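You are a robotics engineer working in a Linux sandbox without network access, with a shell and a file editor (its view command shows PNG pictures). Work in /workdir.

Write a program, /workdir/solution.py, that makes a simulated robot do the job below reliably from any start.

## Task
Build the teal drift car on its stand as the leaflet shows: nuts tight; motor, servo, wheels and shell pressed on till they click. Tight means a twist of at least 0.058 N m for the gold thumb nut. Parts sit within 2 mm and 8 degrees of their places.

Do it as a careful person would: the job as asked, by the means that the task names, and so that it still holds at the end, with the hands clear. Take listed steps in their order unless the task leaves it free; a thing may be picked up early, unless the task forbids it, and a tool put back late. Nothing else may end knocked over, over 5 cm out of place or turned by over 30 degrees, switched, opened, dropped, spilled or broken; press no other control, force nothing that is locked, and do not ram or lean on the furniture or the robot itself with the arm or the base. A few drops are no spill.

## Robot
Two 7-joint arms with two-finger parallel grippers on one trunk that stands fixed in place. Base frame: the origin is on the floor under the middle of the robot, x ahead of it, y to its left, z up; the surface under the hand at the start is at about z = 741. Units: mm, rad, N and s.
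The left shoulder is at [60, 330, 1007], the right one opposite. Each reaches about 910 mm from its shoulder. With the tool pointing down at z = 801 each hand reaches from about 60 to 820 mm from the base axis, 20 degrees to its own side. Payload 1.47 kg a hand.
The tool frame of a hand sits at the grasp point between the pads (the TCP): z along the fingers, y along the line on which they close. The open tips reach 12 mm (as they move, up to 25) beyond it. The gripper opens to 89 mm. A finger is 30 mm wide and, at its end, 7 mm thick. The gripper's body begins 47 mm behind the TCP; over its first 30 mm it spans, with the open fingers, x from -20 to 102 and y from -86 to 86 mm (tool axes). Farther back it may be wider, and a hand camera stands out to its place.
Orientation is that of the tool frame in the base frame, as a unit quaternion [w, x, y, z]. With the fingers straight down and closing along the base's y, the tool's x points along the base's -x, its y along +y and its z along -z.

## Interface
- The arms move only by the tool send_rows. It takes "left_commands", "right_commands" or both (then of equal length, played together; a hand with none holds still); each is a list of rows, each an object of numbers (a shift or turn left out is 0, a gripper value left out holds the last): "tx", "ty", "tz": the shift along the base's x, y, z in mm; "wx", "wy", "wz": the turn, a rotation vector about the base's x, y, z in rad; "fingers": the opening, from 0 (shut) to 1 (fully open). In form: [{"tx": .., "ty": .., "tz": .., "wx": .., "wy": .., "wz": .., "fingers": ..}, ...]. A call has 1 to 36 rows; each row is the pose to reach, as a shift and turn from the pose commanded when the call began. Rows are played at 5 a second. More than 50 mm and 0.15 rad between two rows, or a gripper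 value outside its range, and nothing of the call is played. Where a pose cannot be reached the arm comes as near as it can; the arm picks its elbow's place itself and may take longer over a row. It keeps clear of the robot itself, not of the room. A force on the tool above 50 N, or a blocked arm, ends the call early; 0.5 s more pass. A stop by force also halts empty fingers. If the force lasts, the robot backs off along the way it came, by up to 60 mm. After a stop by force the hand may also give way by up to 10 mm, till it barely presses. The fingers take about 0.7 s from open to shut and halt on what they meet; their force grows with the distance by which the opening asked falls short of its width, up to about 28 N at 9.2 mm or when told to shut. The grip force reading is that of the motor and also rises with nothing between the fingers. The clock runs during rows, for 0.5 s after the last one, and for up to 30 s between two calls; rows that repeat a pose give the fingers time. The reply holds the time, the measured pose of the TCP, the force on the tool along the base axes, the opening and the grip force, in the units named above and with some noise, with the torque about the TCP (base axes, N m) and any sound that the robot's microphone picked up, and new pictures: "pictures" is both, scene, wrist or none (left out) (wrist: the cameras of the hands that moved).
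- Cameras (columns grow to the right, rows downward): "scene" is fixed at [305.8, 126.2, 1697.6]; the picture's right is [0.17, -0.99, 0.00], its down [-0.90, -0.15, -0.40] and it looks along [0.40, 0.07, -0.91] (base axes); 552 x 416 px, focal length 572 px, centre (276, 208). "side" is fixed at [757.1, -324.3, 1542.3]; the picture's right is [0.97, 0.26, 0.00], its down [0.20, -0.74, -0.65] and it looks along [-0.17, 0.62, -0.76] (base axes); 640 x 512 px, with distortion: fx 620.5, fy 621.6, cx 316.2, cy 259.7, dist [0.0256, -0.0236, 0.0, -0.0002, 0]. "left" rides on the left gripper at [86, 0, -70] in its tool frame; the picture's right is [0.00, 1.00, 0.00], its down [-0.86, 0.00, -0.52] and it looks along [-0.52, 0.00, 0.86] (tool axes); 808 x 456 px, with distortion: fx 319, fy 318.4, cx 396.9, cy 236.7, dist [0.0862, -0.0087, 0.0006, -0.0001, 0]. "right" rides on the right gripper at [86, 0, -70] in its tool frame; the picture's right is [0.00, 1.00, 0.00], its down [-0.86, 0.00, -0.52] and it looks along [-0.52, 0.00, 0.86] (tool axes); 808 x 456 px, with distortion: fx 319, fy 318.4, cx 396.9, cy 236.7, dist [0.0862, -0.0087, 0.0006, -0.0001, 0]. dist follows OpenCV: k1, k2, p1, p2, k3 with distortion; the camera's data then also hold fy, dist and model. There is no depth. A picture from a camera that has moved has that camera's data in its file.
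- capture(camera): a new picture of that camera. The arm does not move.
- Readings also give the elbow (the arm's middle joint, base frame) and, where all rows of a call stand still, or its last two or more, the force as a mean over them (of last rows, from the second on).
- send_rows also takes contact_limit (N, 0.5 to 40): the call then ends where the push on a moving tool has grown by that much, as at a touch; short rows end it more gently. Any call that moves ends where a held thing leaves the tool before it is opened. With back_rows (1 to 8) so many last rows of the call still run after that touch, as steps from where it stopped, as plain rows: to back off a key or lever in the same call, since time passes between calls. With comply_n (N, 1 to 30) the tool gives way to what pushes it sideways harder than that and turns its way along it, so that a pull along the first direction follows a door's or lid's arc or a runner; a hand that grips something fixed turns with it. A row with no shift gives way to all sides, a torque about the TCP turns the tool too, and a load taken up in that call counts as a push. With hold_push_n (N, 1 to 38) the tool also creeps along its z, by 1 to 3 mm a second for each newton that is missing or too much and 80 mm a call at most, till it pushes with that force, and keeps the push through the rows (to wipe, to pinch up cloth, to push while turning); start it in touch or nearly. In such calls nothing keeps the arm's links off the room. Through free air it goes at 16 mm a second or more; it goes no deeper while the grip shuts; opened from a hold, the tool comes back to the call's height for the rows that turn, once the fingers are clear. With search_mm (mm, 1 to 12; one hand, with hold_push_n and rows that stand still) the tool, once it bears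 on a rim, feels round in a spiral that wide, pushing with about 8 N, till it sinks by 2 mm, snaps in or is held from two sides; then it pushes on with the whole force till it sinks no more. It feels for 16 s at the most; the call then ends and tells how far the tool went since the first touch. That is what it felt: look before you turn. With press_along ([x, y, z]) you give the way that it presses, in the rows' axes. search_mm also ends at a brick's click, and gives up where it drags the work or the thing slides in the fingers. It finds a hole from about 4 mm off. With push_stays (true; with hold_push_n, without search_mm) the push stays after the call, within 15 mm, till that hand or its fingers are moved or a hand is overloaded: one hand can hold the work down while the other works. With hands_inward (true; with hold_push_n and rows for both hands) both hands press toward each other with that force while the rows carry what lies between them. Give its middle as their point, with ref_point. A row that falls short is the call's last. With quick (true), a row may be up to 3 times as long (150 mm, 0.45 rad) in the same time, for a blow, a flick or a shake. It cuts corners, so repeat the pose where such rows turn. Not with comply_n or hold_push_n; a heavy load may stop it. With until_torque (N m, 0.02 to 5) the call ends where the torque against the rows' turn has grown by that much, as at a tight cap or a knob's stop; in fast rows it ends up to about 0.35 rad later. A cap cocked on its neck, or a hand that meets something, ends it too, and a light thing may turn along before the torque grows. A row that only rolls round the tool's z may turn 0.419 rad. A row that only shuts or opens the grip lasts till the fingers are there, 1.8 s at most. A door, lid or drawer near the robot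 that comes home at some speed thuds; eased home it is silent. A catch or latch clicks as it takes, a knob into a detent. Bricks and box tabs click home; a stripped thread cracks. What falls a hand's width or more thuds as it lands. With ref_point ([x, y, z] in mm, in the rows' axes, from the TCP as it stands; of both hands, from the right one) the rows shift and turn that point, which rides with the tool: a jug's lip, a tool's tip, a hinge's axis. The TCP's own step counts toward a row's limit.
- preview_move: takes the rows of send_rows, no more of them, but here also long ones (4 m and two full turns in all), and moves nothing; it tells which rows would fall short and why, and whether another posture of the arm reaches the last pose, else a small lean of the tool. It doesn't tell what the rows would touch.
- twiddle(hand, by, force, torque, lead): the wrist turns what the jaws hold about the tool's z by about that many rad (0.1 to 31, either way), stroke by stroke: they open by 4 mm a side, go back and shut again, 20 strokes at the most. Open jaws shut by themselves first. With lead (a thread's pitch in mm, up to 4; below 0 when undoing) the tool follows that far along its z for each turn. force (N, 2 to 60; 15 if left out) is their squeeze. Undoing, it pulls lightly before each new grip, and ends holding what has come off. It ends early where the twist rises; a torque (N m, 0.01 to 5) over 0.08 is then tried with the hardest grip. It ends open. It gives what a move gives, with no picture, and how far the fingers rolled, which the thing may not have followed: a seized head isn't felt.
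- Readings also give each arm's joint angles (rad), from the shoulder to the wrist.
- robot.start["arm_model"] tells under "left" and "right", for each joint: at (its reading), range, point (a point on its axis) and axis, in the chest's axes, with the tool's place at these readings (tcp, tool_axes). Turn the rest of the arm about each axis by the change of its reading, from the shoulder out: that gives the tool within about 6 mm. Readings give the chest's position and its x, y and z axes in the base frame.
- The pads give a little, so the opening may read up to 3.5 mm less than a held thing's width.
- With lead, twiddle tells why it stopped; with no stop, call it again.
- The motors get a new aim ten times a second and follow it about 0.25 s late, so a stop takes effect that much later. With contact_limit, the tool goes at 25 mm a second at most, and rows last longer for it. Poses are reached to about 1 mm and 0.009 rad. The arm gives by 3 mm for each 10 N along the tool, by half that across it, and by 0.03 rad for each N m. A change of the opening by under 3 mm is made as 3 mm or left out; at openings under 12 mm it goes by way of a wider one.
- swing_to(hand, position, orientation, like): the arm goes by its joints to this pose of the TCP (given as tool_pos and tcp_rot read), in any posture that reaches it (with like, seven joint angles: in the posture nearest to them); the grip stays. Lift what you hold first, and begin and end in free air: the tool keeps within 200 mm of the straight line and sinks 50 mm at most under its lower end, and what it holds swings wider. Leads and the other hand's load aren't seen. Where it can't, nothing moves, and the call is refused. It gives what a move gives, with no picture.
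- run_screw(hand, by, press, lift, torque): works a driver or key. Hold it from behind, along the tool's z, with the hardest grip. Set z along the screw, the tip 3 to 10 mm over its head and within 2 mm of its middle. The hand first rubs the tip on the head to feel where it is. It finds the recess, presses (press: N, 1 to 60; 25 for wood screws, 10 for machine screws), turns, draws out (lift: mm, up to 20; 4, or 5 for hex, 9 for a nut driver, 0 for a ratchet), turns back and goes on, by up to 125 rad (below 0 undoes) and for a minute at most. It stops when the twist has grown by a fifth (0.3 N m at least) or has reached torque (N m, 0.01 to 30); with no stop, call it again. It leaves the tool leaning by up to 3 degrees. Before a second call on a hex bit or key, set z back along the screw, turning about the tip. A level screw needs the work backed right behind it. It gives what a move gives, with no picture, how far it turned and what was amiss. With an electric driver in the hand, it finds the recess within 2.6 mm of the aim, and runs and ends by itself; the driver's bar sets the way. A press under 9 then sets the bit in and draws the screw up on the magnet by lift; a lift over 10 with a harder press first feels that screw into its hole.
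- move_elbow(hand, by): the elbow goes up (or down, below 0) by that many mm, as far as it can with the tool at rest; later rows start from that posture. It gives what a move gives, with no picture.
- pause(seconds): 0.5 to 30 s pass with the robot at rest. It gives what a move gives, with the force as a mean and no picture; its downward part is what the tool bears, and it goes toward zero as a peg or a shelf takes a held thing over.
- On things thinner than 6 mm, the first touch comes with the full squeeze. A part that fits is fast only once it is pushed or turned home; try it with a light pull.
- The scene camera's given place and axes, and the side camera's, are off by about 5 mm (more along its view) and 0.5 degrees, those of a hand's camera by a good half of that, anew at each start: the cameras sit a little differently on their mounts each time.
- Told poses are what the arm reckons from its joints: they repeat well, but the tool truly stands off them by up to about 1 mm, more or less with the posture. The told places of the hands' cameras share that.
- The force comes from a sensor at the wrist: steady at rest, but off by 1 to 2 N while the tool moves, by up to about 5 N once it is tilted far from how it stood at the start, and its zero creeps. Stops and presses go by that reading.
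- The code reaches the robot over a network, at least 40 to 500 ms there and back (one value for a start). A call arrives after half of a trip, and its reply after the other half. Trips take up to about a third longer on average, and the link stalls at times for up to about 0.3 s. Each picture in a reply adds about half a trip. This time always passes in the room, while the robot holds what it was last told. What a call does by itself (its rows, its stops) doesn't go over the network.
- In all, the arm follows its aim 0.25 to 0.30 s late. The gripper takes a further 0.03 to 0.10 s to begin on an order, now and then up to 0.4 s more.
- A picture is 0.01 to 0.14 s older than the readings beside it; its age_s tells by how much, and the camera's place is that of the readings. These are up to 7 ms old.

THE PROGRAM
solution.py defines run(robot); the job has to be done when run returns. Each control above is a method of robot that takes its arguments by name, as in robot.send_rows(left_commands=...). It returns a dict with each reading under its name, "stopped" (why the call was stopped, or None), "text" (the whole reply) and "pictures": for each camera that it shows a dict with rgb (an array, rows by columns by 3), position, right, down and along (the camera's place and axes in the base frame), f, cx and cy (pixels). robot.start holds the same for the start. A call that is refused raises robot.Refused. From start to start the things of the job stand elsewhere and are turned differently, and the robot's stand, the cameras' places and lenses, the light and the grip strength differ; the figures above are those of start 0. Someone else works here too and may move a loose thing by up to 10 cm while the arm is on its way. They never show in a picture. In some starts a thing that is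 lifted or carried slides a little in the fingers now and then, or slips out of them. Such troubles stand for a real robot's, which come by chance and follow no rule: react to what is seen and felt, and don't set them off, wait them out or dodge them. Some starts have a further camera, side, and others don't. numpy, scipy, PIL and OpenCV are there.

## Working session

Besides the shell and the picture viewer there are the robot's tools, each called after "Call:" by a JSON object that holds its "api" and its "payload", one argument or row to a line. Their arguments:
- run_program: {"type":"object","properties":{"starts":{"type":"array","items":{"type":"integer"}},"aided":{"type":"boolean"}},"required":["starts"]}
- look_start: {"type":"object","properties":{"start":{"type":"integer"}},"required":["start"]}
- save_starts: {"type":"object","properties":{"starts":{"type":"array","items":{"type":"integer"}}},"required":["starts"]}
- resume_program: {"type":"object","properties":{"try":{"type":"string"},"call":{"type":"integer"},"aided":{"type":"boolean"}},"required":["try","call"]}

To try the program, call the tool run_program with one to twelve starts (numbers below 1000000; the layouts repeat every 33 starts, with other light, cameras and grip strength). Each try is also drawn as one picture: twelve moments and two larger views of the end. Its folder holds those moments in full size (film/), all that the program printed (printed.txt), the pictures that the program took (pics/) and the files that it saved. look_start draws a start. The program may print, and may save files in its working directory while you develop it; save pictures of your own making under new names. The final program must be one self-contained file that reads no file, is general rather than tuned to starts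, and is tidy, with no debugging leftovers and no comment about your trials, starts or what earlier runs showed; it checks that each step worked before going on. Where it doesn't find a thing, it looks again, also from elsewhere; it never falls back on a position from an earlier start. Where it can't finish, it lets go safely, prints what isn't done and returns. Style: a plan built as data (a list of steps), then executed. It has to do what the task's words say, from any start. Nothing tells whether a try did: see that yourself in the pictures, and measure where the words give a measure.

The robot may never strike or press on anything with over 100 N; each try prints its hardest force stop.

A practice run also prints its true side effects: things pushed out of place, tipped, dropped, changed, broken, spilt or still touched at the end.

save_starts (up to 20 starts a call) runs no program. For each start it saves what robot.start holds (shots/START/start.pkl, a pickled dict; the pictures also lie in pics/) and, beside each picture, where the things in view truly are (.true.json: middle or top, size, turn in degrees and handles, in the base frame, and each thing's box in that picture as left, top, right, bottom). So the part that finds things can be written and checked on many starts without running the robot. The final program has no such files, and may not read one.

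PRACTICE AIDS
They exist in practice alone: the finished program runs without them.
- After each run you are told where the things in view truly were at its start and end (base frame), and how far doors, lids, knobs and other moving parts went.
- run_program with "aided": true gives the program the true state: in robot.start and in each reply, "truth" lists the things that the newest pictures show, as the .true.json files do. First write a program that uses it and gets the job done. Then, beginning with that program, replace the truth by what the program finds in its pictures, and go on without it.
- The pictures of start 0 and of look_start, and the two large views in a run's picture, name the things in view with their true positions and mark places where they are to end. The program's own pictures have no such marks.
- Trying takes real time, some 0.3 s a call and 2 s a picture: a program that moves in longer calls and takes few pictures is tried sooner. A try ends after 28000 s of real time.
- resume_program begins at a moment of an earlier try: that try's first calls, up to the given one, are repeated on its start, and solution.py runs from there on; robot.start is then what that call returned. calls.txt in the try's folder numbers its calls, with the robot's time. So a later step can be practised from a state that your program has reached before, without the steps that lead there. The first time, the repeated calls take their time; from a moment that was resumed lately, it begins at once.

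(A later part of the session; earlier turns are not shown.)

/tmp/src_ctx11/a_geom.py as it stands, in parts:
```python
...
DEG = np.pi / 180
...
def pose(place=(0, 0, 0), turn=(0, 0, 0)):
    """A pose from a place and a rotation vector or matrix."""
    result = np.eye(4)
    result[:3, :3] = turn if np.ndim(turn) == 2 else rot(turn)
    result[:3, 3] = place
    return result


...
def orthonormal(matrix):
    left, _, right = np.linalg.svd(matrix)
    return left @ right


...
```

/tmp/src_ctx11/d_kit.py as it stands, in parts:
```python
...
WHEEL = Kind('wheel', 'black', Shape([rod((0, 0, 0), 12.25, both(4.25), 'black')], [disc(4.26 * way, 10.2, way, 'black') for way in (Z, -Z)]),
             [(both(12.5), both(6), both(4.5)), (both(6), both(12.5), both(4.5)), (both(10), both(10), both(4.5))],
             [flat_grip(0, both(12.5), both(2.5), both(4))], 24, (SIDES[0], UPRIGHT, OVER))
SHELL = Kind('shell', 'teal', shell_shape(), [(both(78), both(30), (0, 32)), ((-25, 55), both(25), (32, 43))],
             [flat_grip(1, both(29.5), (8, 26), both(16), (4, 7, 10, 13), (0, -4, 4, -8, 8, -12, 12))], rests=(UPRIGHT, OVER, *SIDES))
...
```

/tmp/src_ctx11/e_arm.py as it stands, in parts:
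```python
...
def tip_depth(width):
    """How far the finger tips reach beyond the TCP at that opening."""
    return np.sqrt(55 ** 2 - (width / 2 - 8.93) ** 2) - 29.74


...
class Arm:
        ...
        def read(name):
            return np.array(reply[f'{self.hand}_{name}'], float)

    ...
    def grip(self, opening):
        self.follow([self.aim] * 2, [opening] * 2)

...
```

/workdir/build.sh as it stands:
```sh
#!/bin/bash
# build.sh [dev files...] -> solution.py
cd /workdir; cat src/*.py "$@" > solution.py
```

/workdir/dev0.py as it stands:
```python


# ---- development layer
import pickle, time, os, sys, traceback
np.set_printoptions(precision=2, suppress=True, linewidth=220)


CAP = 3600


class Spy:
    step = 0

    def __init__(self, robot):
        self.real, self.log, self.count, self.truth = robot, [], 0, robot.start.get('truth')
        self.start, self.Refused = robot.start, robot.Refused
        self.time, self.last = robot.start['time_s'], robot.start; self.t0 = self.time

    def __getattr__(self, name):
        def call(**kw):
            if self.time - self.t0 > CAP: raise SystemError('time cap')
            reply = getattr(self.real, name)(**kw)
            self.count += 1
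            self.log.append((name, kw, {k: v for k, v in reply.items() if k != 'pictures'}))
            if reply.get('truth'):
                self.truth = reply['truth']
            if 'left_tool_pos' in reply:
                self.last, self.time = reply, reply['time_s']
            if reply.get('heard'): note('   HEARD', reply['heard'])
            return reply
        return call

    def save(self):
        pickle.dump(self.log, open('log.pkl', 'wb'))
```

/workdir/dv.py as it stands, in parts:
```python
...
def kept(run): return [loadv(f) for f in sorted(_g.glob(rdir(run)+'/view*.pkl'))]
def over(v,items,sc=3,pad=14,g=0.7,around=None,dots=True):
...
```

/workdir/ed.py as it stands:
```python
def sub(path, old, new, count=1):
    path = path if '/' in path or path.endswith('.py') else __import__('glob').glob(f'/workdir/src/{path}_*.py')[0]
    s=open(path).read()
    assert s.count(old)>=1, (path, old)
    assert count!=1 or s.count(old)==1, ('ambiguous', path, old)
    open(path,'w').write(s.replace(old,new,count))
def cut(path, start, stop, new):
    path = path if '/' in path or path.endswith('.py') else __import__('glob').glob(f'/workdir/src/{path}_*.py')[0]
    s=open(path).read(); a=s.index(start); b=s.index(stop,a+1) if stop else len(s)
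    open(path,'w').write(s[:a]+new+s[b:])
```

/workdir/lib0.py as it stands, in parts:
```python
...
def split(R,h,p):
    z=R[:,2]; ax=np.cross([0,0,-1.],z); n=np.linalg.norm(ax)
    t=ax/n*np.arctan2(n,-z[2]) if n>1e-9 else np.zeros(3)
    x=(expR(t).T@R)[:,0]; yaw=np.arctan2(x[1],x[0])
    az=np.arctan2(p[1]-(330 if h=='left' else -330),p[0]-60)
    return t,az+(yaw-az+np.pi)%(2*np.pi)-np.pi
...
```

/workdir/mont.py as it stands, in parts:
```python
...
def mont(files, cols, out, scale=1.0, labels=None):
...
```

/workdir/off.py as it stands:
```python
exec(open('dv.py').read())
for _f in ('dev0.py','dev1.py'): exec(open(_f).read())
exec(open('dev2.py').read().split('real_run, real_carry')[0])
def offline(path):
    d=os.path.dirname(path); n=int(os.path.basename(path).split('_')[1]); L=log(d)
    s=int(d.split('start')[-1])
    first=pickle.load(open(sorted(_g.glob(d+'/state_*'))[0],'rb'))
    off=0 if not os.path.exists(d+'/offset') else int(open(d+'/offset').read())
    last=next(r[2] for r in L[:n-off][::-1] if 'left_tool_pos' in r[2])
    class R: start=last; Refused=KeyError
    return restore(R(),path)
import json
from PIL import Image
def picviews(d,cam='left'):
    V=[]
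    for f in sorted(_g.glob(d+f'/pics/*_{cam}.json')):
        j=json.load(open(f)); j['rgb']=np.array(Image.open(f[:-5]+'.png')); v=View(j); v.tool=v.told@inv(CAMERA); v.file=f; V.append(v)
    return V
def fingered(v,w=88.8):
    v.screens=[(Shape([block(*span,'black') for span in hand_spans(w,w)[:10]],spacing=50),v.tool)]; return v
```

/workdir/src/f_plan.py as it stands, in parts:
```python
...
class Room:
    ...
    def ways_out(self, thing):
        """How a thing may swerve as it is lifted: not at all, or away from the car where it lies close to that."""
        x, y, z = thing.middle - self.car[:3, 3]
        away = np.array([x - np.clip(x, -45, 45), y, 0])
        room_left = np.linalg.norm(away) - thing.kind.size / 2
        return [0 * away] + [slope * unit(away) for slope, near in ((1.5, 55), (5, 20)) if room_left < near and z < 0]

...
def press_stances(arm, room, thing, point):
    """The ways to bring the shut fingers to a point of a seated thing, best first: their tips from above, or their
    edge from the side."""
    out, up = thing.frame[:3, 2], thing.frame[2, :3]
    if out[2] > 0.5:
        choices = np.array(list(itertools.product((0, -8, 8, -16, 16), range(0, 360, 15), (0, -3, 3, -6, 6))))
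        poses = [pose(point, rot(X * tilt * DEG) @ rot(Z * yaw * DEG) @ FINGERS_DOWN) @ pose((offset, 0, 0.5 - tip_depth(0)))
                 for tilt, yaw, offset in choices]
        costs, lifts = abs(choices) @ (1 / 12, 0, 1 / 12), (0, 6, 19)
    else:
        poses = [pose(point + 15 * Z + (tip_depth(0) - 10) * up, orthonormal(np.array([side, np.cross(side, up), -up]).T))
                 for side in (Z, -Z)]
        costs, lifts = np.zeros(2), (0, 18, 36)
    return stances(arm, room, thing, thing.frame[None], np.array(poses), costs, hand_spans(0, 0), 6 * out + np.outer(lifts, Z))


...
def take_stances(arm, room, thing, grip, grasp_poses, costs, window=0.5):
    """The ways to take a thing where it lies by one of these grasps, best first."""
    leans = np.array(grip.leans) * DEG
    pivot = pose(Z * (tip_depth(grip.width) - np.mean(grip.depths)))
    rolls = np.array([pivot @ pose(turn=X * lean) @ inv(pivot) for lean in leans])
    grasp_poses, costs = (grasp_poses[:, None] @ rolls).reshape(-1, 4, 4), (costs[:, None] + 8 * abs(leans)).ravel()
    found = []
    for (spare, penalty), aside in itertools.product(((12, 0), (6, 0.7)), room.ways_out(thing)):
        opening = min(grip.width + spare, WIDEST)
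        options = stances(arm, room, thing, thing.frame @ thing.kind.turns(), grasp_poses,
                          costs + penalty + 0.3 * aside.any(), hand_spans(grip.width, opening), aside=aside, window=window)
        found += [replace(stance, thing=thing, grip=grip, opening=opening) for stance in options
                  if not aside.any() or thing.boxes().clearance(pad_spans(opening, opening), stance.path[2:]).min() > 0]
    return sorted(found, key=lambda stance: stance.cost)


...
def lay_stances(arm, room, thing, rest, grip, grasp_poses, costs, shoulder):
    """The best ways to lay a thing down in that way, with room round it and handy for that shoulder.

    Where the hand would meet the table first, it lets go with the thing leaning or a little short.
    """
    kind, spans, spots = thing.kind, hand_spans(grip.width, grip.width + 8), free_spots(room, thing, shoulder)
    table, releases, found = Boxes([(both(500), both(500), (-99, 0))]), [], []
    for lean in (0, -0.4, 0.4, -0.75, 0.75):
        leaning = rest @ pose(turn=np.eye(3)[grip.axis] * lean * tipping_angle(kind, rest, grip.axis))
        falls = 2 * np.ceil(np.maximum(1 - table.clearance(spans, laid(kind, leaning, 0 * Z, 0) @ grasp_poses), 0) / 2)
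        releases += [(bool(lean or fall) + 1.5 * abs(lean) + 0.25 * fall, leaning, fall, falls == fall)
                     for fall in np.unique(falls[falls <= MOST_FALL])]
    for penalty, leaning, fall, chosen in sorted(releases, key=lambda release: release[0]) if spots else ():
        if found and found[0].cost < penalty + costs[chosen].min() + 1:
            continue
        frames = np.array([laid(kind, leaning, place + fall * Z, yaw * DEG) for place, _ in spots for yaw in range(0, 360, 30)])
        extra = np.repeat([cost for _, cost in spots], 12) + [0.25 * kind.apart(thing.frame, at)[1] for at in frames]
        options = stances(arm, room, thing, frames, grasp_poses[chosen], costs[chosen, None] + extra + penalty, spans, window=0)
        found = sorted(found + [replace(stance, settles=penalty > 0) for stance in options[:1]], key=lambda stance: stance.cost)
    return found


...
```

```bash
cd /workdir && cat > p2.py <<'EOF'
from ed import *
sub('f', """        poses = [pose(point + 15 * Z + (tip_depth(0) - 10) * up, orthonormal(np.array([side, np.cross(side, up), -up]).T))
                 for side in (Z, -Z)]
        costs, lifts = np.zeros(2), (0, 18, 36)
""", """        poses = [pose(turn=Z * tilt * DEG) @ pose(point + 15 * Z + (tip_depth(0) - 10) * up,
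                                                  orthonormal(np.array([side, np.cross(side, up), -up]).T))
                 for side in (Z, -Z) for tilt in range(-30, 31, 10)]
        costs, lifts = np.zeros(len(poses)), (0, 18, 36)
""")
sub('f', """    found = []
    for (spare, penalty), aside in itertools.product(((12, 0), (6, 0.7)), room.ways_out(thing)):
""", """    across, found = thing.frame[:3, grip.axis] * (thing.kind is SHELL), []
    asides = [aside - across * (across @ aside) for aside in room.ways_out(thing)]
    for (spare, penalty), aside in itertools.product(((12, 0), (6, 0.7)), asides):
""")
sub('f', "releases += [(bool(lean or fall) + 1.5 * abs(lean)", "releases += [(2.5 * bool(lean or fall) + 1.5 * abs(lean)")
EOF
python p2.py; (timeout 500 python sim.py 5 25 26 > /tmp/s1.txt 2>&1 &) ; timeout 500 python sim.py 21 23 12 > /tmp/s2.txt 2>&1; sleep 10; cat /tmp/s1.txt /tmp/s2.txt | cut -c1-900
```

```text
start 5 [706. 175.] | motor [754. 230.] reloc l2.7(ax1 o5 d1.0 t0) -> [625. -10.] 3.4 4s | PRESS motor 3.2 tilt 8 | speed [659. 481.] reloc l2.9(ax0 o0 d0.0 t10) -> [625. -10.] 4.4 3s | bumpe [796. 214.] reloc l4.4(ax1 o15 d-1.6 t10) -> [610. -25.] 6.0 7s | nut [896. 296.] reloc l3.4(ax0 o10 d3.0 t40) -> [685. 350.] 5.5 21s [56s]
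start 25 [706. 225.] | PRESS motor 3.2 tilt 8 | servo [625. 232.] reloc l2.9(ax0 o10 d0.0 t10) -> [565. 160.] 3.6 3s | speed [682. 163.] reloc l2.7(ax0 o5 d0.0 t10) -> [565. 160.] 3.4 5s | batte [763. 296.] reloc l1.7(ax1 o-0 d2.0 t0) -> [565. 145.] 2.4 2s | shell [780. -46.] reloc r3.4(ax1 o-0 d7.0 t20) -> [475. -35.] 5.5 3s [29s]
start 26 [656. 125.] | motor [722. -67.] reloc l1.1(ax0 o10 d4.5 t20) -> [520. -45.] 2.3 2s | nut take l4.4(ax0 o9 d3.0 t40) 14s [36s]
start 26 [656. 125.] | motor [722. -67.] reloc l1.1(ax0 o10 d4.5 t20) -> [520. -45.] 2.3 2s | nut take l4.4(ax0 o9 d3.0 t40) 24s [57s]
start 21 [655. 125.] | motor [794. 398.] reloc l3.0(ax1 o0 d0.0 t10) -> [ 550. -105.] 4.7 4s | batte [589. 413.] reloc l3.1(ax1 o-0 d0.0 t10) -> [ 535. -105.] 4.7 5s | bumpe [809. 178.] reloc l2.9(ax1 o-0 d0.0 t10) -> [ 535. -105.] 4.3 4s [47s]
start 23 [655. 125.] | motor [734. 196.] reloc l1.2(ax1 o-0 d2.0 t0) -> [520.  90.] 2.9 2s | servo [787.  94.] reloc l2.6(ax1 o5 d1.0 t20) -> [505. 105.] 4.0 4s | bumpe [733. 100.] reloc r9.2(ax1 o14 d4.5 t65) -> [520. 300.] 14.1 35s [68s]
start 12 [705. 225.] | motor [851. -13.] reloc l3.3(ax0 o10 d4.5 t50) -> [580.  40.] 6.2 3s | PRESS motor 3.2 tilt 8 | servo [854. 232.] reloc l2.9(ax0 o-0 d-1.0 t20) -> [580.  40.] 4.4 3s | batte [629. 184.] reloc l1.9(ax1 o-0 d2.0 t0) -> [565.  40.] 2.4 2s [28s]
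```

```bash
cd /workdir && ./build.sh dev0.py dev1.py dev2.py && python -c "import solution" && df -h /workdir | tail -1
```

```text
/dev/vda        252G   11G   71G  13% /
```

Call:
{"api": "run_program", "payload": {
  "starts": [192,193,194,195,196,197,203,221]
}}

```text
start 192: the program ran to its end; ended at 1073 s after 520 calls; force stops 0; side effects: none; picture: runs/035_start192/film.png
truly, at the start (base frame, mm): green speed controller middle [777.0, 348.0, 747.0], turned 107.0 degrees; yellow battery middle [687.0, 271.0, 747.0], turned -21.0 degrees; pink foam bumper middle [738.0, 184.0, 747.0], turned -18.0 degrees; red top deck middle [759.0, 24.0, 754.0], turned -86.0 degrees; orange kit motor middle [444.0, 184.0, 748.0], turned -139.0 degrees; blue steering servo middle [798.0, 276.0, 749.0], turned 133.0 degrees; gold thumb nut middle [515.0, 147.0, 748.0], turned -10.0 degrees; gold thumb nut middle [672.0, 213.0, 748.0], turned -63.0 degrees; white-spoked kit wheel middle [550.0, 215.0, 758.0], turned -13.0 degrees; white-spoked kit wheel middle [593.0, 205.0, 758.0], turned -13.0 degrees; white-spoked kit wheel middle [603.0, 17.0, 758.0], turned 149.0 degrees; white-spoked kit wheel middle [641.0, -6.0, 758.0], turned 149.0 degrees; teal body shell middle [684.0, -113.0, 764.0], turned -67.0 degrees; wheel rack middle [570.0, 210.0, 746.0], turned -103.0 degrees; wheel rack middle [622.0, 6.0, 746.0], turned -121.0 degrees; kit chassis middle [655.0, 125.0, 810.0], turned -90.0 degrees
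truly, at the end (base frame, mm): green speed controller middle [669.0, 125.0, 804.0], turned 91.0 degrees; yellow battery middle [650.0, 125.0, 804.0], turned 91.0 degrees; pink foam bumper middle [588.0, 124.0, 804.0], turned -89.0 degrees; red top deck middle [660.0, 125.0, 812.0], turned -90.0 degrees; orange kit motor middle [718.0, 124.0, 807.0], turned -90.0 degrees; blue steering servo middle [623.0, 125.0, 806.0], turned -89.0 degrees; gold thumb nut middle [636.0, 125.0, 819.0], turned -17.0 degrees; gold thumb nut middle [683.0, 126.0, 819.0], turned 176.0 degrees; white-spoked kit wheel middle [609.0, 151.0, 806.0], turned -179.0 degrees; white-spoked kit wheel middle [700.0, 152.0, 806.0], turned 178.0 degrees; white-spoked kit wheel middle [701.0, 100.0, 806.0], turned -179.0 degrees; white-spoked kit wheel middle [610.0, 98.0, 806.0], turned -179.0 degrees; teal body shell middle [654.0, 125.0, 823.0], turned -90.0 degrees; wheel rack middle [572.0, 210.0, 746.0], turned -103.0 degrees; blue gantry beam middle [552.0, -575.0, 755.0], turned -90.0 degrees; kit chassis middle [655.0, 125.0, 810.0], turned -89.0 degrees

start 193: the program ran to its end; ended at 1212 s after 616 calls; force stops 0; side effects: none; picture: runs/035_start193/film.png
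truly, at the start (base frame, mm): green speed controller middle [652.0, 41.0, 747.0], turned 118.0 degrees; yellow battery middle [665.0, 357.0, 747.0], turned 35.0 degrees; pink foam bumper middle [728.0, 306.0, 747.0], turned 82.0 degrees; red top deck middle [771.0, 66.0, 754.0], turned -95.0 degrees; orange kit motor middle [677.0, 438.0, 750.0], turned 116.0 degrees; blue steering servo middle [765.0, 204.0, 749.0], turned 120.0 degrees; gold thumb nut middle [797.0, -30.0, 748.0], turned 63.0 degrees; gold thumb nut middle [800.0, 14.0, 748.0], turned 55.0 degrees; white-spoked kit wheel middle [586.0, 304.0, 758.0], turned -7.0 degrees; white-spoked kit wheel middle [630.0, 298.0, 758.0], turned -7.0 degrees; white-spoked kit wheel middle [541.0, 60.0, 758.0], turned 180.0 degrees; white-spoked kit wheel middle [585.0, 60.0, 758.0], turned 180.0 degrees; teal body shell middle [604.0, -65.0, 764.0], turned -69.0 degrees; kit chassis middle [655.0, 125.0, 810.0], turned -90.0 degrees; wheel rack middle [607.0, 301.0, 746.0], turned -97.0 degrees; green start lamp middle [540.0, -340.0, 755.0], turned -81.0 degrees
truly, at the end (base frame, mm): green speed controller middle [669.0, 125.0, 804.0], turned -90.0 degrees; yellow battery middle [650.0, 125.0, 804.0], turned -90.0 degrees; pink foam bumper middle [588.0, 125.0, 804.0], turned 90.0 degrees; red top deck middle [659.0, 125.0, 812.0], turned -90.0 degrees; orange kit motor middle [718.0, 123.0, 807.0], turned -90.0 degrees; blue steering servo middle [624.0, 125.0, 806.0], turned -90.0 degrees; gold thumb nut middle [637.0, 125.0, 819.0], turned 102.0 degrees; gold thumb nut middle [683.0, 125.0, 819.0], turned 110.0 degrees; white-spoked kit wheel middle [701.0, 99.0, 806.0], turned -180.0 degrees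; white-spoked kit wheel middle [610.0, 99.0, 806.0], turned -180.0 degrees; white-spoked kit wheel middle [609.0, 151.0, 806.0], turned 0.0 degrees; white-spoked kit wheel middle [700.0, 151.0, 806.0], turned 0.0 degrees; teal body shell middle [654.0, 125.0, 823.0], turned -90.0 degrees; wheel rack middle [607.0, 301.0, 746.0], turned -97.0 degrees; kit chassis middle [656.0, 125.0, 810.0], turned -90.0 degrees; wheel rack middle [563.0, 61.0, 746.0], turned -90.0 degrees
press the motor in: the motor cannot be taken where it lies

start 194: the program ran to its end; ended at 1298 s after 589 calls; force stops 0; side effects: none; picture: runs/035_start194/film.png
truly, at the start (base frame, mm): green speed controller middle [543.0, 319.0, 747.0], turned -160.0 degrees; yellow battery middle [492.0, 260.0, 747.0], turned -16.0 degrees; pink foam bumper middle [764.0, 173.0, 747.0], turned 118.0 degrees; red top deck middle [743.0, 8.0, 754.0], turned -94.0 degrees; orange kit motor middle [750.0, 374.0, 750.0], turned -95.0 degrees; blue steering servo middle [816.0, 159.0, 749.0], turned -143.0 degrees; gold thumb nut middle [563.0, 152.0, 748.0], turned -36.0 degrees; gold thumb nut middle [733.0, -79.0, 748.0], turned 137.0 degrees; white-spoked kit wheel middle [606.0, 218.0, 758.0], turned 34.0 degrees; white-spoked kit wheel middle [643.0, 242.0, 758.0], turned 34.0 degrees; white-spoked kit wheel middle [627.0, 9.0, 758.0], turned -151.0 degrees; white-spoked kit wheel middle [665.0, 31.0, 758.0], turned -151.0 degrees; teal body shell middle [783.0, -163.0, 764.0], turned 72.0 degrees; wheel rack middle [624.0, 230.0, 746.0], turned -56.0 degrees; wheel rack middle [645.0, 20.0, 746.0], turned -61.0 degrees; kit chassis middle [655.0, 125.0, 810.0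], turned -90.0 degrees
truly, at the end (base frame, mm): green speed controller middle [668.0, 126.0, 804.0], turned 90.0 degrees; yellow battery middle [650.0, 125.0, 804.0], turned 90.0 degrees; pink foam bumper middle [588.0, 126.0, 804.0], turned 90.0 degrees; red top deck middle [659.0, 126.0, 812.0], turned -90.0 degrees; orange kit motor middle [718.0, 123.0, 807.0], turned -90.0 degrees; blue steering servo middle [623.0, 126.0, 806.0], turned -90.0 degrees; gold thumb nut middle [636.0, 126.0, 819.0], turned -141.0 degrees; gold thumb nut middle [683.0, 126.0, 819.0], turned 152.0 degrees; white-spoked kit wheel middle [700.0, 152.0, 806.0], turned 180.0 degrees; white-spoked kit wheel middle [609.0, 152.0, 806.0], turned 0.0 degrees; white-spoked kit wheel middle [700.0, 99.0, 806.0], turned 180.0 degrees; white-spoked kit wheel middle [609.0, 99.0, 806.0], turned 180.0 degrees; teal body shell middle [654.0, 126.0, 823.0], turned -90.0 degrees; wheel rack middle [625.0, 230.0, 746.0], turned -56.0 degrees; blue gantry beam middle [552.0, -575.0, 755.0], turned -90.0 degrees; kit chassis middle [655.0, 126.0, 810.0], turned -90.0 degrees
press the servo in: the servo is not where it was
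set the battery in: the part slipped out of the fingers

start 195: the program ran to its end; ended at 1192 s after 535 calls; force stops 0; side effects: none; picture: runs/035_start195/film.png
truly, at the start (base frame, mm): green speed controller middle [707.0, -13.0, 747.0], turned 56.0 degrees; yellow battery middle [735.0, 261.0, 747.0], turned -17.0 degrees; pink foam bumper middle [560.0, 269.0, 747.0], turned -5.0 degrees; red top deck middle [621.0, -45.0, 754.0], turned -104.0 degrees; orange kit motor middle [470.0, 222.0, 748.0], turned -120.0 degrees; blue steering servo middle [571.0, 311.0, 749.0], turned 38.0 degrees; gold thumb nut middle [537.0, 233.0, 748.0], turned -37.0 degrees; gold thumb nut middle [699.0, -83.0, 748.0], turned 179.0 degrees; white-spoked kit wheel middle [566.0, 191.0, 758.0], turned -2.0 degrees; white-spoked kit wheel middle [610.0, 190.0, 758.0], turned -2.0 degrees; white-spoked kit wheel middle [611.0, 67.0, 758.0], turned 168.0 degrees; white-spoked kit wheel middle [654.0, 57.0, 758.0], turned 168.0 degrees; teal body shell middle [459.0, 59.0, 763.0], turned -165.0 degrees; wheel rack middle [587.0, 190.0, 746.0], turned -92.0 degrees; deck rest middle [621.0, -45.0, 747.0], turned -104.0 degrees; kit chassis middle [655.0, 125.0, 810.0], turned -90.0 degrees
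truly, at the end (base frame, mm): green speed controller middle [668.0, 125.0, 804.0], turned 90.0 degrees; yellow battery middle [650.0, 125.0, 804.0], turned 90.0 degrees; pink foam bumper middle [588.0, 124.0, 804.0], turned -90.0 degrees; red top deck middle [660.0, 126.0, 812.0], turned 90.0 degrees; orange kit motor middle [718.0, 124.0, 807.0], turned -89.0 degrees; blue steering servo middle [623.0, 125.0, 806.0], turned -89.0 degrees; gold thumb nut middle [636.0, 125.0, 819.0], turned 54.0 degrees; gold thumb nut middle [683.0, 126.0, 819.0], turned 179.0 degrees; white-spoked kit wheel middle [610.0, 99.0, 806.0], turned -179.0 degrees; white-spoked kit wheel middle [701.0, 100.0, 806.0], turned -179.0 degrees; white-spoked kit wheel middle [609.0, 151.0, 806.0], turned -1.0 degrees; white-spoked kit wheel middle [700.0, 152.0, 806.0], turned 0.0 degrees; teal body shell middle [654.0, 125.0, 823.0], turned -90.0 degrees; wheel rack middle [589.0, 190.0, 746.0], turned -92.0 degrees; blue gantry beam middle [552.0, -575.0, 755.0], turned -90.0 degrees; kit chassis middle [655.0, 125.0, 810.0], turned -89.0 degrees
press the motor in: the motor is not where it was

start 196: the program ran to its end; ended at 1134 s after 559 calls; force stops 0; side effects: none; picture: runs/035_start196/film.png
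truly, at the start (base frame, mm): green speed controller middle [692.0, 276.0, 747.0], turned 3.0 degrees; yellow battery middle [720.0, 343.0, 747.0], turned -98.0 degrees; pink foam bumper middle [570.0, 125.0, 747.0], turned -45.0 degrees; red top deck middle [791.0, 66.0, 754.0], turned -108.0 degrees; orange kit motor middle [722.0, 103.0, 750.0], turned -40.0 degrees; blue steering servo middle [792.0, 159.0, 749.0], turned 34.0 degrees; gold thumb nut middle [691.0, 35.0, 748.0], turned -5.0 degrees; gold thumb nut middle [535.0, 171.0, 748.0], turned -30.0 degrees; white-spoked kit wheel middle [570.0, 312.0, 758.0], turned 23.0 degrees; white-spoked kit wheel middle [611.0, 329.0, 758.0], turned 23.0 degrees; white-spoked kit wheel middle [591.0, 56.0, 758.0], turned -177.0 degrees; white-spoked kit wheel middle [635.0, 59.0, 758.0], turned -177.0 degrees; teal body shell middle [574.0, -57.0, 764.0], turned 66.0 degrees; wheel rack middle [613.0, 57.0, 746.0], turned -87.0 degrees; green start lamp middle [540.0, -290.0, 755.0], turned -81.0 degrees; kit chassis middle [655.0, 175.0, 810.0], turned -90.0 degrees
truly, at the end (base frame, mm): green speed controller middle [668.0, 175.0, 804.0], turned -89.0 degrees; yellow battery middle [650.0, 175.0, 804.0], turned -90.0 degrees; pink foam bumper middle [588.0, 174.0, 804.0], turned 91.0 degrees; red top deck middle [660.0, 176.0, 812.0], turned -90.0 degrees; orange kit motor middle [718.0, 173.0, 807.0], turned -89.0 degrees; blue steering servo middle [623.0, 175.0, 806.0], turned -90.0 degrees; gold thumb nut middle [683.0, 175.0, 819.0], turned -88.0 degrees; gold thumb nut middle [636.0, 175.0, 819.0], turned -43.0 degrees; white-spoked kit wheel middle [700.0, 202.0, 806.0], turned -180.0 degrees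; white-spoked kit wheel middle [609.0, 201.0, 806.0], turned 1.0 degrees; white-spoked kit wheel middle [610.0, 148.0, 806.0], turned 1.0 degrees; white-spoked kit wheel middle [701.0, 149.0, 806.0], turned 1.0 degrees; teal body shell middle [654.0, 175.0, 823.0], turned -90.0 degrees; wheel rack middle [591.0, 321.0, 746.0], turned -67.0 degrees; kit chassis middle [655.0, 175.0, 810.0], turned -90.0 degrees; green start lamp middle [540.0, -290.0, 755.0], turned -81.0 degrees
press the motor in: the motor is not where it was

start 197: the program ran to its end; ended at 1113 s after 516 calls; force stops 0; side effects: none; picture: runs/035_start197/film.png
truly, at the start (base frame, mm): green speed controller middle [587.0, 357.0, 747.0], turned 82.0 degrees; yellow battery middle [693.0, 327.0, 747.0], turned -121.0 degrees; pink foam bumper middle [742.0, 411.0, 747.0], turned 99.0 degrees; red top deck middle [703.0, 59.0, 754.0], turned -72.0 degrees; orange kit motor middle [553.0, 211.0, 750.0], turned 56.0 degrees; blue steering servo middle [643.0, 310.0, 749.0], turned 107.0 degrees; gold thumb nut middle [808.0, -3.0, 748.0], turned -153.0 degrees; gold thumb nut middle [741.0, 189.0, 748.0], turned -180.0 degrees; white-spoked kit wheel middle [642.0, 203.0, 758.0], turned -26.0 degrees; white-spoked kit wheel middle [682.0, 184.0, 758.0], turned -26.0 degrees; white-spoked kit wheel middle [571.0, 28.0, 758.0], turned -155.0 degrees; white-spoked kit wheel middle [611.0, 46.0, 758.0], turned -155.0 degrees; teal body shell middle [444.0, -20.0, 762.0], turned -49.0 degrees; kit chassis middle [656.0, 125.0, 810.0], turned -90.0 degrees; wheel rack middle [661.0, 194.0, 746.0], turned -116.0 degrees; wheel rack middle [591.0, 37.0, 746.0],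 turned -65.0 degrees
truly, at the end (base frame, mm): green speed controller middle [668.0, 124.0, 804.0], turned 90.0 degrees; yellow battery middle [650.0, 124.0, 804.0], turned 90.0 degrees; pink foam bumper middle [588.0, 125.0, 804.0], turned 90.0 degrees; red top deck middle [660.0, 125.0, 812.0], turned -91.0 degrees; orange kit motor middle [718.0, 122.0, 807.0], turned -91.0 degrees; blue steering servo middle [623.0, 125.0, 806.0], turned -90.0 degrees; gold thumb nut middle [683.0, 125.0, 819.0], turned -131.0 degrees; gold thumb nut middle [636.0, 125.0, 819.0], turned 170.0 degrees; white-spoked kit wheel middle [700.0, 151.0, 806.0], turned 180.0 degrees; white-spoked kit wheel middle [609.0, 151.0, 806.0], turned 0.0 degrees; white-spoked kit wheel middle [700.0, 98.0, 806.0], turned 180.0 degrees; white-spoked kit wheel middle [609.0, 98.0, 806.0], turned 180.0 degrees; teal body shell middle [654.0, 125.0, 823.0], turned -90.0 degrees; blue gantry beam middle [552.0, -575.0, 755.0], turned -90.0 degrees; kit chassis middle [655.0, 125.0, 810.0], turned -90.0 degrees; wheel rack middle [661.0, 194.0, 746.0], turned -116.0 degrees

start 203: the program ran to its end; ended at 1157 s after 582 calls; force stops 0; side effects: none; picture: runs/035_start203/film.png
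truly, at the start (base frame, mm): green speed controller middle [659.0, 481.0, 747.0], turned 27.0 degrees; yellow battery middle [629.0, 381.0, 747.0], turned -78.0 degrees; pink foam bumper middle [796.0, 214.0, 747.0], turned 110.0 degrees; red top deck middle [797.0, 62.0, 754.0], turned -90.0 degrees; orange kit motor middle [753.0, 228.0, 750.0], turned -123.0 degrees; blue steering servo middle [644.0, 332.0, 749.0], turned 12.0 degrees; gold thumb nut middle [702.0, 63.0, 748.0], turned 40.0 degrees; gold thumb nut middle [896.0, 296.0, 746.0], turned 136.0 degrees; white-spoked kit wheel middle [630.0, 269.0, 758.0], turned -34.0 degrees; white-spoked kit wheel middle [666.0, 244.0, 758.0], turned -34.0 degrees; white-spoked kit wheel middle [581.0, 92.0, 758.0], turned 176.0 degrees; white-spoked kit wheel middle [625.0, 89.0, 758.0], turned 176.0 degrees; teal body shell middle [799.0, -63.0, 764.0], turned -127.0 degrees; wheel rack middle [603.0, 91.0, 746.0], turned -94.0 degrees; green start lamp middle [590.0, -290.0, 755.0], turned -81.0 degrees; red start lamp middle [658.0, -260.0, 755.0], turned -84.0 degrees
truly, at the end (base frame, mm): green speed controller middle [718.0, 176.0, 804.0], turned 91.0 degrees; yellow battery middle [700.0, 175.0, 804.0], turned -90.0 degrees; pink foam bumper middle [638.0, 174.0, 804.0], turned -89.0 degrees; red top deck middle [709.0, 175.0, 812.0], turned -89.0 degrees; orange kit motor middle [768.0, 174.0, 807.0], turned -89.0 degrees; blue steering servo middle [673.0, 175.0, 806.0], turned -89.0 degrees; gold thumb nut middle [686.0, 175.0, 819.0], turned -70.0 degrees; gold thumb nut middle [733.0, 176.0, 819.0], turned 134.0 degrees; white-spoked kit wheel middle [750.0, 202.0, 806.0], turned 1.0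 degrees; white-spoked kit wheel middle [659.0, 201.0, 806.0], turned 1.0 degrees; white-spoked kit wheel middle [660.0, 149.0, 806.0], turned 1.0 degrees; white-spoked kit wheel middle [751.0, 150.0, 806.0], turned 1.0 degrees; teal body shell middle [704.0, 175.0, 823.0], turned -90.0 degrees; wheel rack middle [648.0, 257.0, 746.0], turned -125.0 degrees; kit chassis middle [705.0, 175.0, 810.0], turned -89.0 degrees; wheel rack middle [604.0, 91.0, 746.0], turned -94.0 degrees

start 221: the program ran to its end; ended at 1157 s after 584 calls; force stops 0; side effects: none; picture: runs/035_start221/film.png
truly, at the start (base frame, mm): green speed controller middle [689.0, 373.0, 747.0], turned -81.0 degrees; yellow battery middle [523.0, 361.0, 747.0], turned -26.0 degrees; pink foam bumper middle [733.0, 100.0, 747.0], turned 62.0 degrees; red top deck middle [737.0, -39.0, 754.0], turned -83.0 degrees; orange kit motor middle [735.0, 198.0, 750.0], turned 51.0 degrees; blue steering servo middle [787.0, 94.0, 749.0], turned -169.0 degrees; gold thumb nut middle [710.0, 242.0, 748.0], turned -131.0 degrees; gold thumb nut middle [753.0, -89.0, 748.0], turned 47.0 degrees; white-spoked kit wheel middle [579.0, 220.0, 758.0], turned 17.0 degrees; white-spoked kit wheel middle [621.0, 233.0, 758.0], turned 17.0 degrees; white-spoked kit wheel middle [580.0, 24.0, 758.0], turned -163.0 degrees; white-spoked kit wheel middle [622.0, 36.0, 758.0], turned -163.0 degrees; teal body shell middle [566.0, -125.0, 764.0], turned 147.0 degrees; wheel rack middle [599.0, 226.0, 746.0], turned -73.0 degrees; kit chassis middle [655.0, 125.0, 810.0], turned -90.0 degrees; wheel rack middle [601.0, 30.0, 746.0], turned -73.0 degrees
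truly, at the end (base frame, mm): green speed controller middle [668.0, 125.0, 804.0], turned -90.0 degrees; pink foam bumper middle [588.0, 125.0, 804.0], turned -90.0 degrees; red top deck middle [660.0, 125.0, 812.0], turned -90.0 degrees; orange kit motor middle [718.0, 124.0, 807.0], turned -90.0 degrees; blue steering servo middle [623.0, 125.0, 806.0], turned -90.0 degrees; gold thumb nut middle [636.0, 125.0, 819.0], turned -70.0 degrees; gold thumb nut middle [683.0, 126.0, 819.0], turned 34.0 degrees; white-spoked kit wheel middle [700.0, 152.0, 806.0], turned 0.0 degrees; white-spoked kit wheel middle [609.0, 151.0, 806.0], turned 0.0 degrees; white-spoked kit wheel middle [700.0, 100.0, 806.0], turned -180.0 degrees; white-spoked kit wheel middle [609.0, 99.0, 806.0], turned -180.0 degrees; teal body shell middle [654.0, 125.0, 823.0], turned -90.0 degrees; wheel rack middle [599.0, 226.0, 746.0], turned -73.0 degrees; kit chassis middle [655.0, 125.0, 810.0], turned -90.0 degrees; green start lamp middle [540.0, -340.0, 755.0], turned -81.0 degrees; yellow start lamp middle [593.0, -375.0, 755.0], turned -95.0 degrees
```

```bash
cd /workdir && for d in runs/035_*; do echo "== $d $(grep -c HEARD $d/notes.txt) heard: $(grep HEARD $d/notes.txt | awk '{print $NF}' | sort | uniq -c | tr '\n' ' ') $(grep END $d/notes.txt)"; grep -E "TROUBLE|NOWAY|shove" $d/notes.txt | cut -c1-150; done; grep -A22 "== set the battery" runs/035_start221/notes.txt | cut -c1-170; grep -h "inspect" runs/035_*/notes.txt | awk '{print $(NF-3), $(NF-2), $(NF-1), $NF}' | sort -n | tail -12; grep -h afresh runs/035_*/notes.txt | awk '$4-$5>0.08'
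```

```text
== runs/035_start192 7 heard:       7 snap  [520 1073s] END cpu 54.97 wall 1625.17 MB 297
== runs/035_start193 7 heard:       7 snap  [616 1212s] END cpu 107.69 wall 1743.32 MB 317
[18 36s]  shove left [702.91 432.91 772.08] [-129.86  108.96   17.1 ] [661.55 425.61 772.08] 1.58
[23 60s]   shoved [668.1  427.64 772.19] [0.2 0.2 0.2] stop
[24 62s] TROUBLE the motor cannot be taken where it lies
== runs/035_start194 7 heard:       7 snap  [589 1298s] END cpu 78.81 wall 1769.67 MB 380
[55 92s] TROUBLE the servo is not where it was
[137 236s] TROUBLE the part slipped out of the fingers
== runs/035_start195 7 heard:       7 snap  [535 1191s] END cpu 64.65 wall 1774.40 MB 295
[18 40s] TROUBLE the motor is not where it was
== runs/035_start196 7 heard:       7 snap  [559 1134s] END cpu 61.63 wall 1590.86 MB 300
[19 40s] TROUBLE the motor is not where it was
== runs/035_start197 7 heard:       7 snap  [516 1112s] END cpu 60.02 wall 1581.79 MB 295
== runs/035_start203 7 heard:       7 snap  [582 1157s] END cpu 70.82 wall 1735.07 MB 300
== runs/035_start221 7 heard:       7 snap  [584 1156s] END cpu 100.46 wall 1760.81 MB 372
[149 205s] == set the battery in
[149 205s]  take battery left at [522.15 360.47 746.98] cost 2.7 axis 0 off -0 depth 0.0 tilt 0 open +12
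[153 211s]   shows 0.75
[153 211s]   options [np.float64(0.76)]
[153 211s]   afresh 0.75 0.76 0.06 0.00
[153 211s]   hover [ 0.13 -0.01 -0.08 -0.05  0.02 -0.06]
[155 214s]   near [-0.14 -0.47 -0.01  0.   -0.   -0.76] 0.87
[155 214s]   shows 0.75
[156 215s]   down [ 0.33  0.3  -0.19 -0.24 -0.02 -0.62] [ 0.1  0.  -0.3] None
[165 226s]   held [-0.2   0.26 -0.08] [ 0.1   0.25 -0.29] 0.61 43.20
[165 226s]   car [-0.2  -0.59 -0.33  0.02 -0.1  -0.11] 0.72
[167 228s]   held [-0.02  0.37 -0.12] [ 0.02  0.21 -0.1 ] 0.63 43.20
[167 228s]   car [-0.1  -0.61 -0.06  0.09 -0.06 -0.08] 0.73
[170 232s]   felt [-0.99  0.32 -0.11] [ 0.6 -0.4  0.7] []
[174 236s]   car [-0.24 -0.36  0.06  0.06  0.01  0.29] 0.74
[174 236s]   inspect [0.26 0.27 0.73] 0.34 1.10 0.98 0.69
[174 236s] == set the bumper on its pins
[174 236s]  relocating to [520.   299.95 741.81] [  -0.   -0. -150.] 13.93 None
[181 281s] calibrated right [ 0.02 -0.72  0.19  0.13  0.22  0.31] 742.55 378 3
[181 281s]  take bumper right at [732.27  99.73 746.63] cost 9.1 axis 1 off 14 depth 4.5 tilt 65 open +6
[186 291s]   shows 0.76
[186 291s]   options [np.float64(0.77)]
[186 291s]   afresh 0.79 0.77 0.52 0.00
0.81 0.90 0.99 0.39
0.84 0.60 0.92 0.32
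0.84 1.80 0.96 0.66
0.85 0.40 0.93 0.25
0.86 1.70 0.95 0.81
0.88 1.20 0.90 0.80
0.90 2.40 0.92 0.81
1.01 1.40 0.98 0.29
1.12 1.90 0.93 0.67
1.14 1.20 0.82 0.77
1.21 2.50 0.46 0.76
1.29 0.90 0.89 0.26
[92 147s]   afresh 0.68 0.58 0.71 0.01
[177 261s]   afresh 0.78 0.53 1.73 0.00
[299 556s]   afresh 0.75 0.61 1.15 0.03
```

View /workdir/runs/035_start221/film.png

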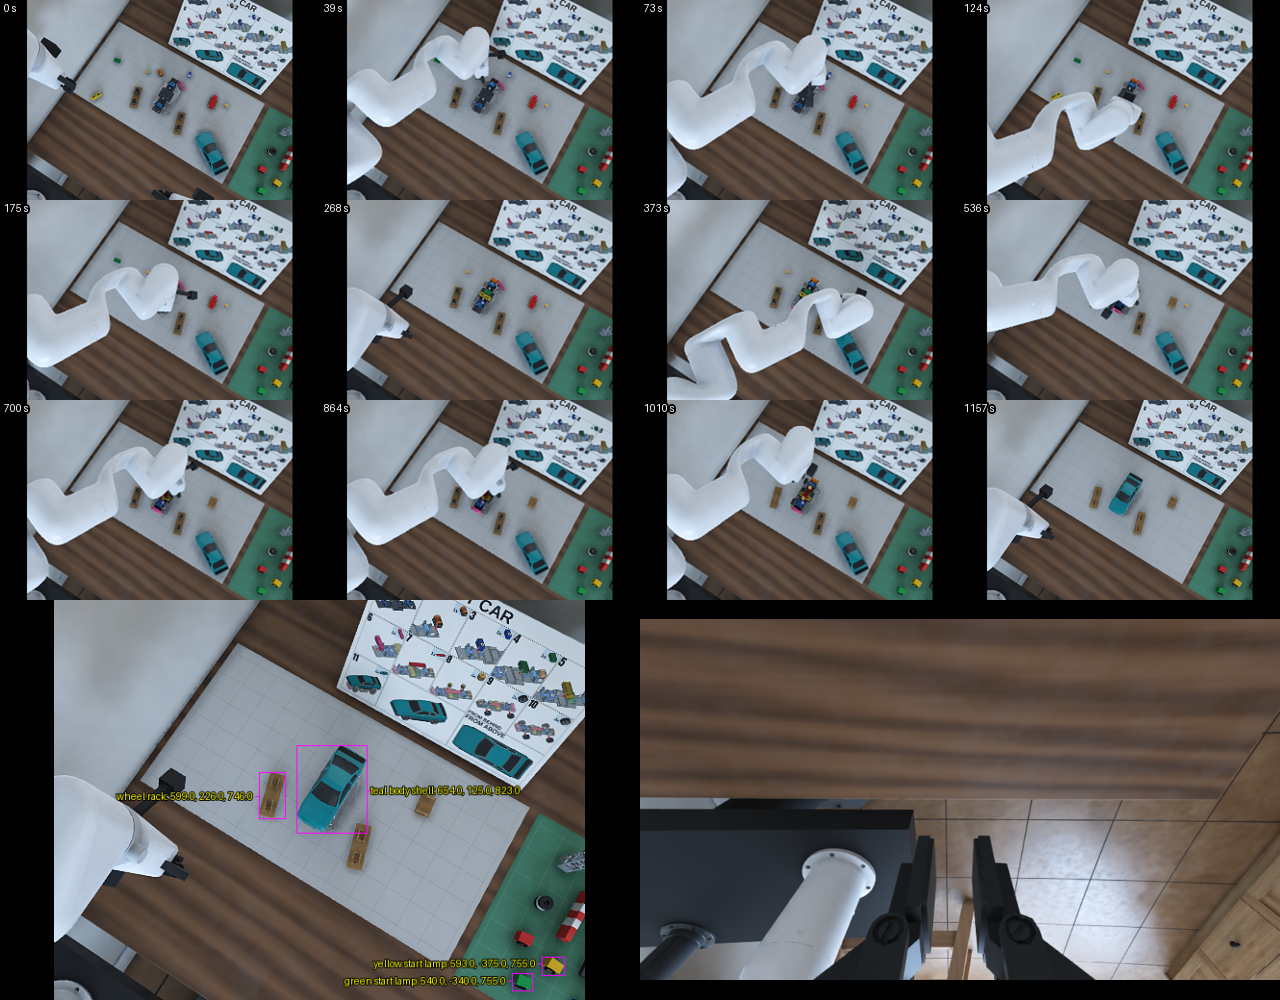

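```bash
cd /workdir && cat > t_wh.py <<'EOF'
exec(open('off.py').read())
V=[v for d in sorted(_g.glob(sys.argv[1])) for v in kept(d) if v.tag=='inspect' and v.kind=='wheel']
ims=[cv2.resize(over(v,[(WHEEL.shape,v.at)],2,25,dots=False),(150,150)) for v in V]
mont(ims,8,'v/m.png',labels=[v.file.split('start')[1][:3] for v in V])
EOF
python t_wh.py '/workdir/runs/035_*'; grep -B1 -A12 "== press the front right wheel" runs/035_start203/notes.txt | head -5;  grep -h -B1 "HEARD snap" runs/035_*/notes.txt | grep push | awk '{print $4}' | sort | uniq -c; sed -n '/== press the rear right wheel/,/== press the front left/p' runs/035_start203/notes.txt | cut -c1-140
```

```text
[419 922s]   inspect [0.41 0.07 1.29] 0.36 0.70 0.93 0.55
[419 922s] == press the front right wheel on
[419 922s]  take wheel left at [666.38 245.11 757.74] cost 1.8 axis 0 off -12 depth 4.5 tilt 0 open +12
[423 931s]   shows 0.56
[423 931s]   hover [ 0.05  0.03 -0.07 -0.   -0.02  0.06]
     14 12
     35 16
      6 20
      1 8
[452 972s] == press the rear right wheel on
[452 972s]  take wheel left at [629.9  270.15 757.81] cost 0.7 axis 0 off -4 depth 3.0 tilt 0 open +12
[456 981s]   shows 0.52
[456 981s]   hover [-0.04 -0.08  0.07 -0.02 -0.08  0.04]
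[458 984s]   near [-0.79  0.01 -0.15  0.01  0.28 -0.  ] 0.95
[458 984s]   shows 0.62
[459 986s]   down [-0.11  0.54  0.6   0.2   0.3   0.06] [ 0.2 -0.3  0.3] None
[465 992s]   held [ 0.    0.24 -0.78] [0.01 0.13 0.14] 0.67 24.80
[465 992s]   car [-0.01  0.02  0.04  0.01 -0.05  1.43] 0.75
[467 995s]   held [ 0.02  0.22 -0.82] [ 0.   -0.04  0.02] 0.64 24.80
[467 995s]   car [-0.41 -0.1   0.12  0.01  0.04  1.55] 0.73
[469 998s]   felt [0.35 0.1  0.09] [ 0.3  2.6 -0.1] []
[473 1003s]   car [-0.07 -0.29  0.16  0.05  0.   -0.29] 0.69
[473 1003s]   inspect [-0.01  1.07 -0.3 ] 0.84 1.80 0.96 0.66
[476 1009s]   car [ 0.06 -0.04  0.31 -0.01  0.05  0.1 ] 0.69
[478 1013s]   touch [0.84 0.99 0.57] [-0.6  1.2  0.6] stop
[479 1014s]   push 8 [ 0.  -0.5  0.1] [-0.2  7.2  1.2] [-0.03 -0.12 -0.02] []
[480 1015s]   push 12 [ 0.  -0.8  0.2] [-0.2 11.2  2.6] [ 0.   -0.12 -0.01] []
[481 1016s]   push 16 [ 0.  -1.   0.2] [ 0.7 15.1  2.5] [ 0.05 -0.17  0.01] []
[482 1018s]    HEARD snap
[482 1018s]   push 20 [ 0.  -2.   0.2] [ 0.5 18.4  4.5] [ 0.1  -0.16  0.  ] ['snap']
[483 1020s]   eased [ 0.  -1.1  0.4] [-0.2  3.1  0.6] ['snap']
[484 1021s]   eased [0.4 0.8 0.9] [0.  0.3 0.3] ['snap']
[485 1023s] == press the front left wheel on
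```

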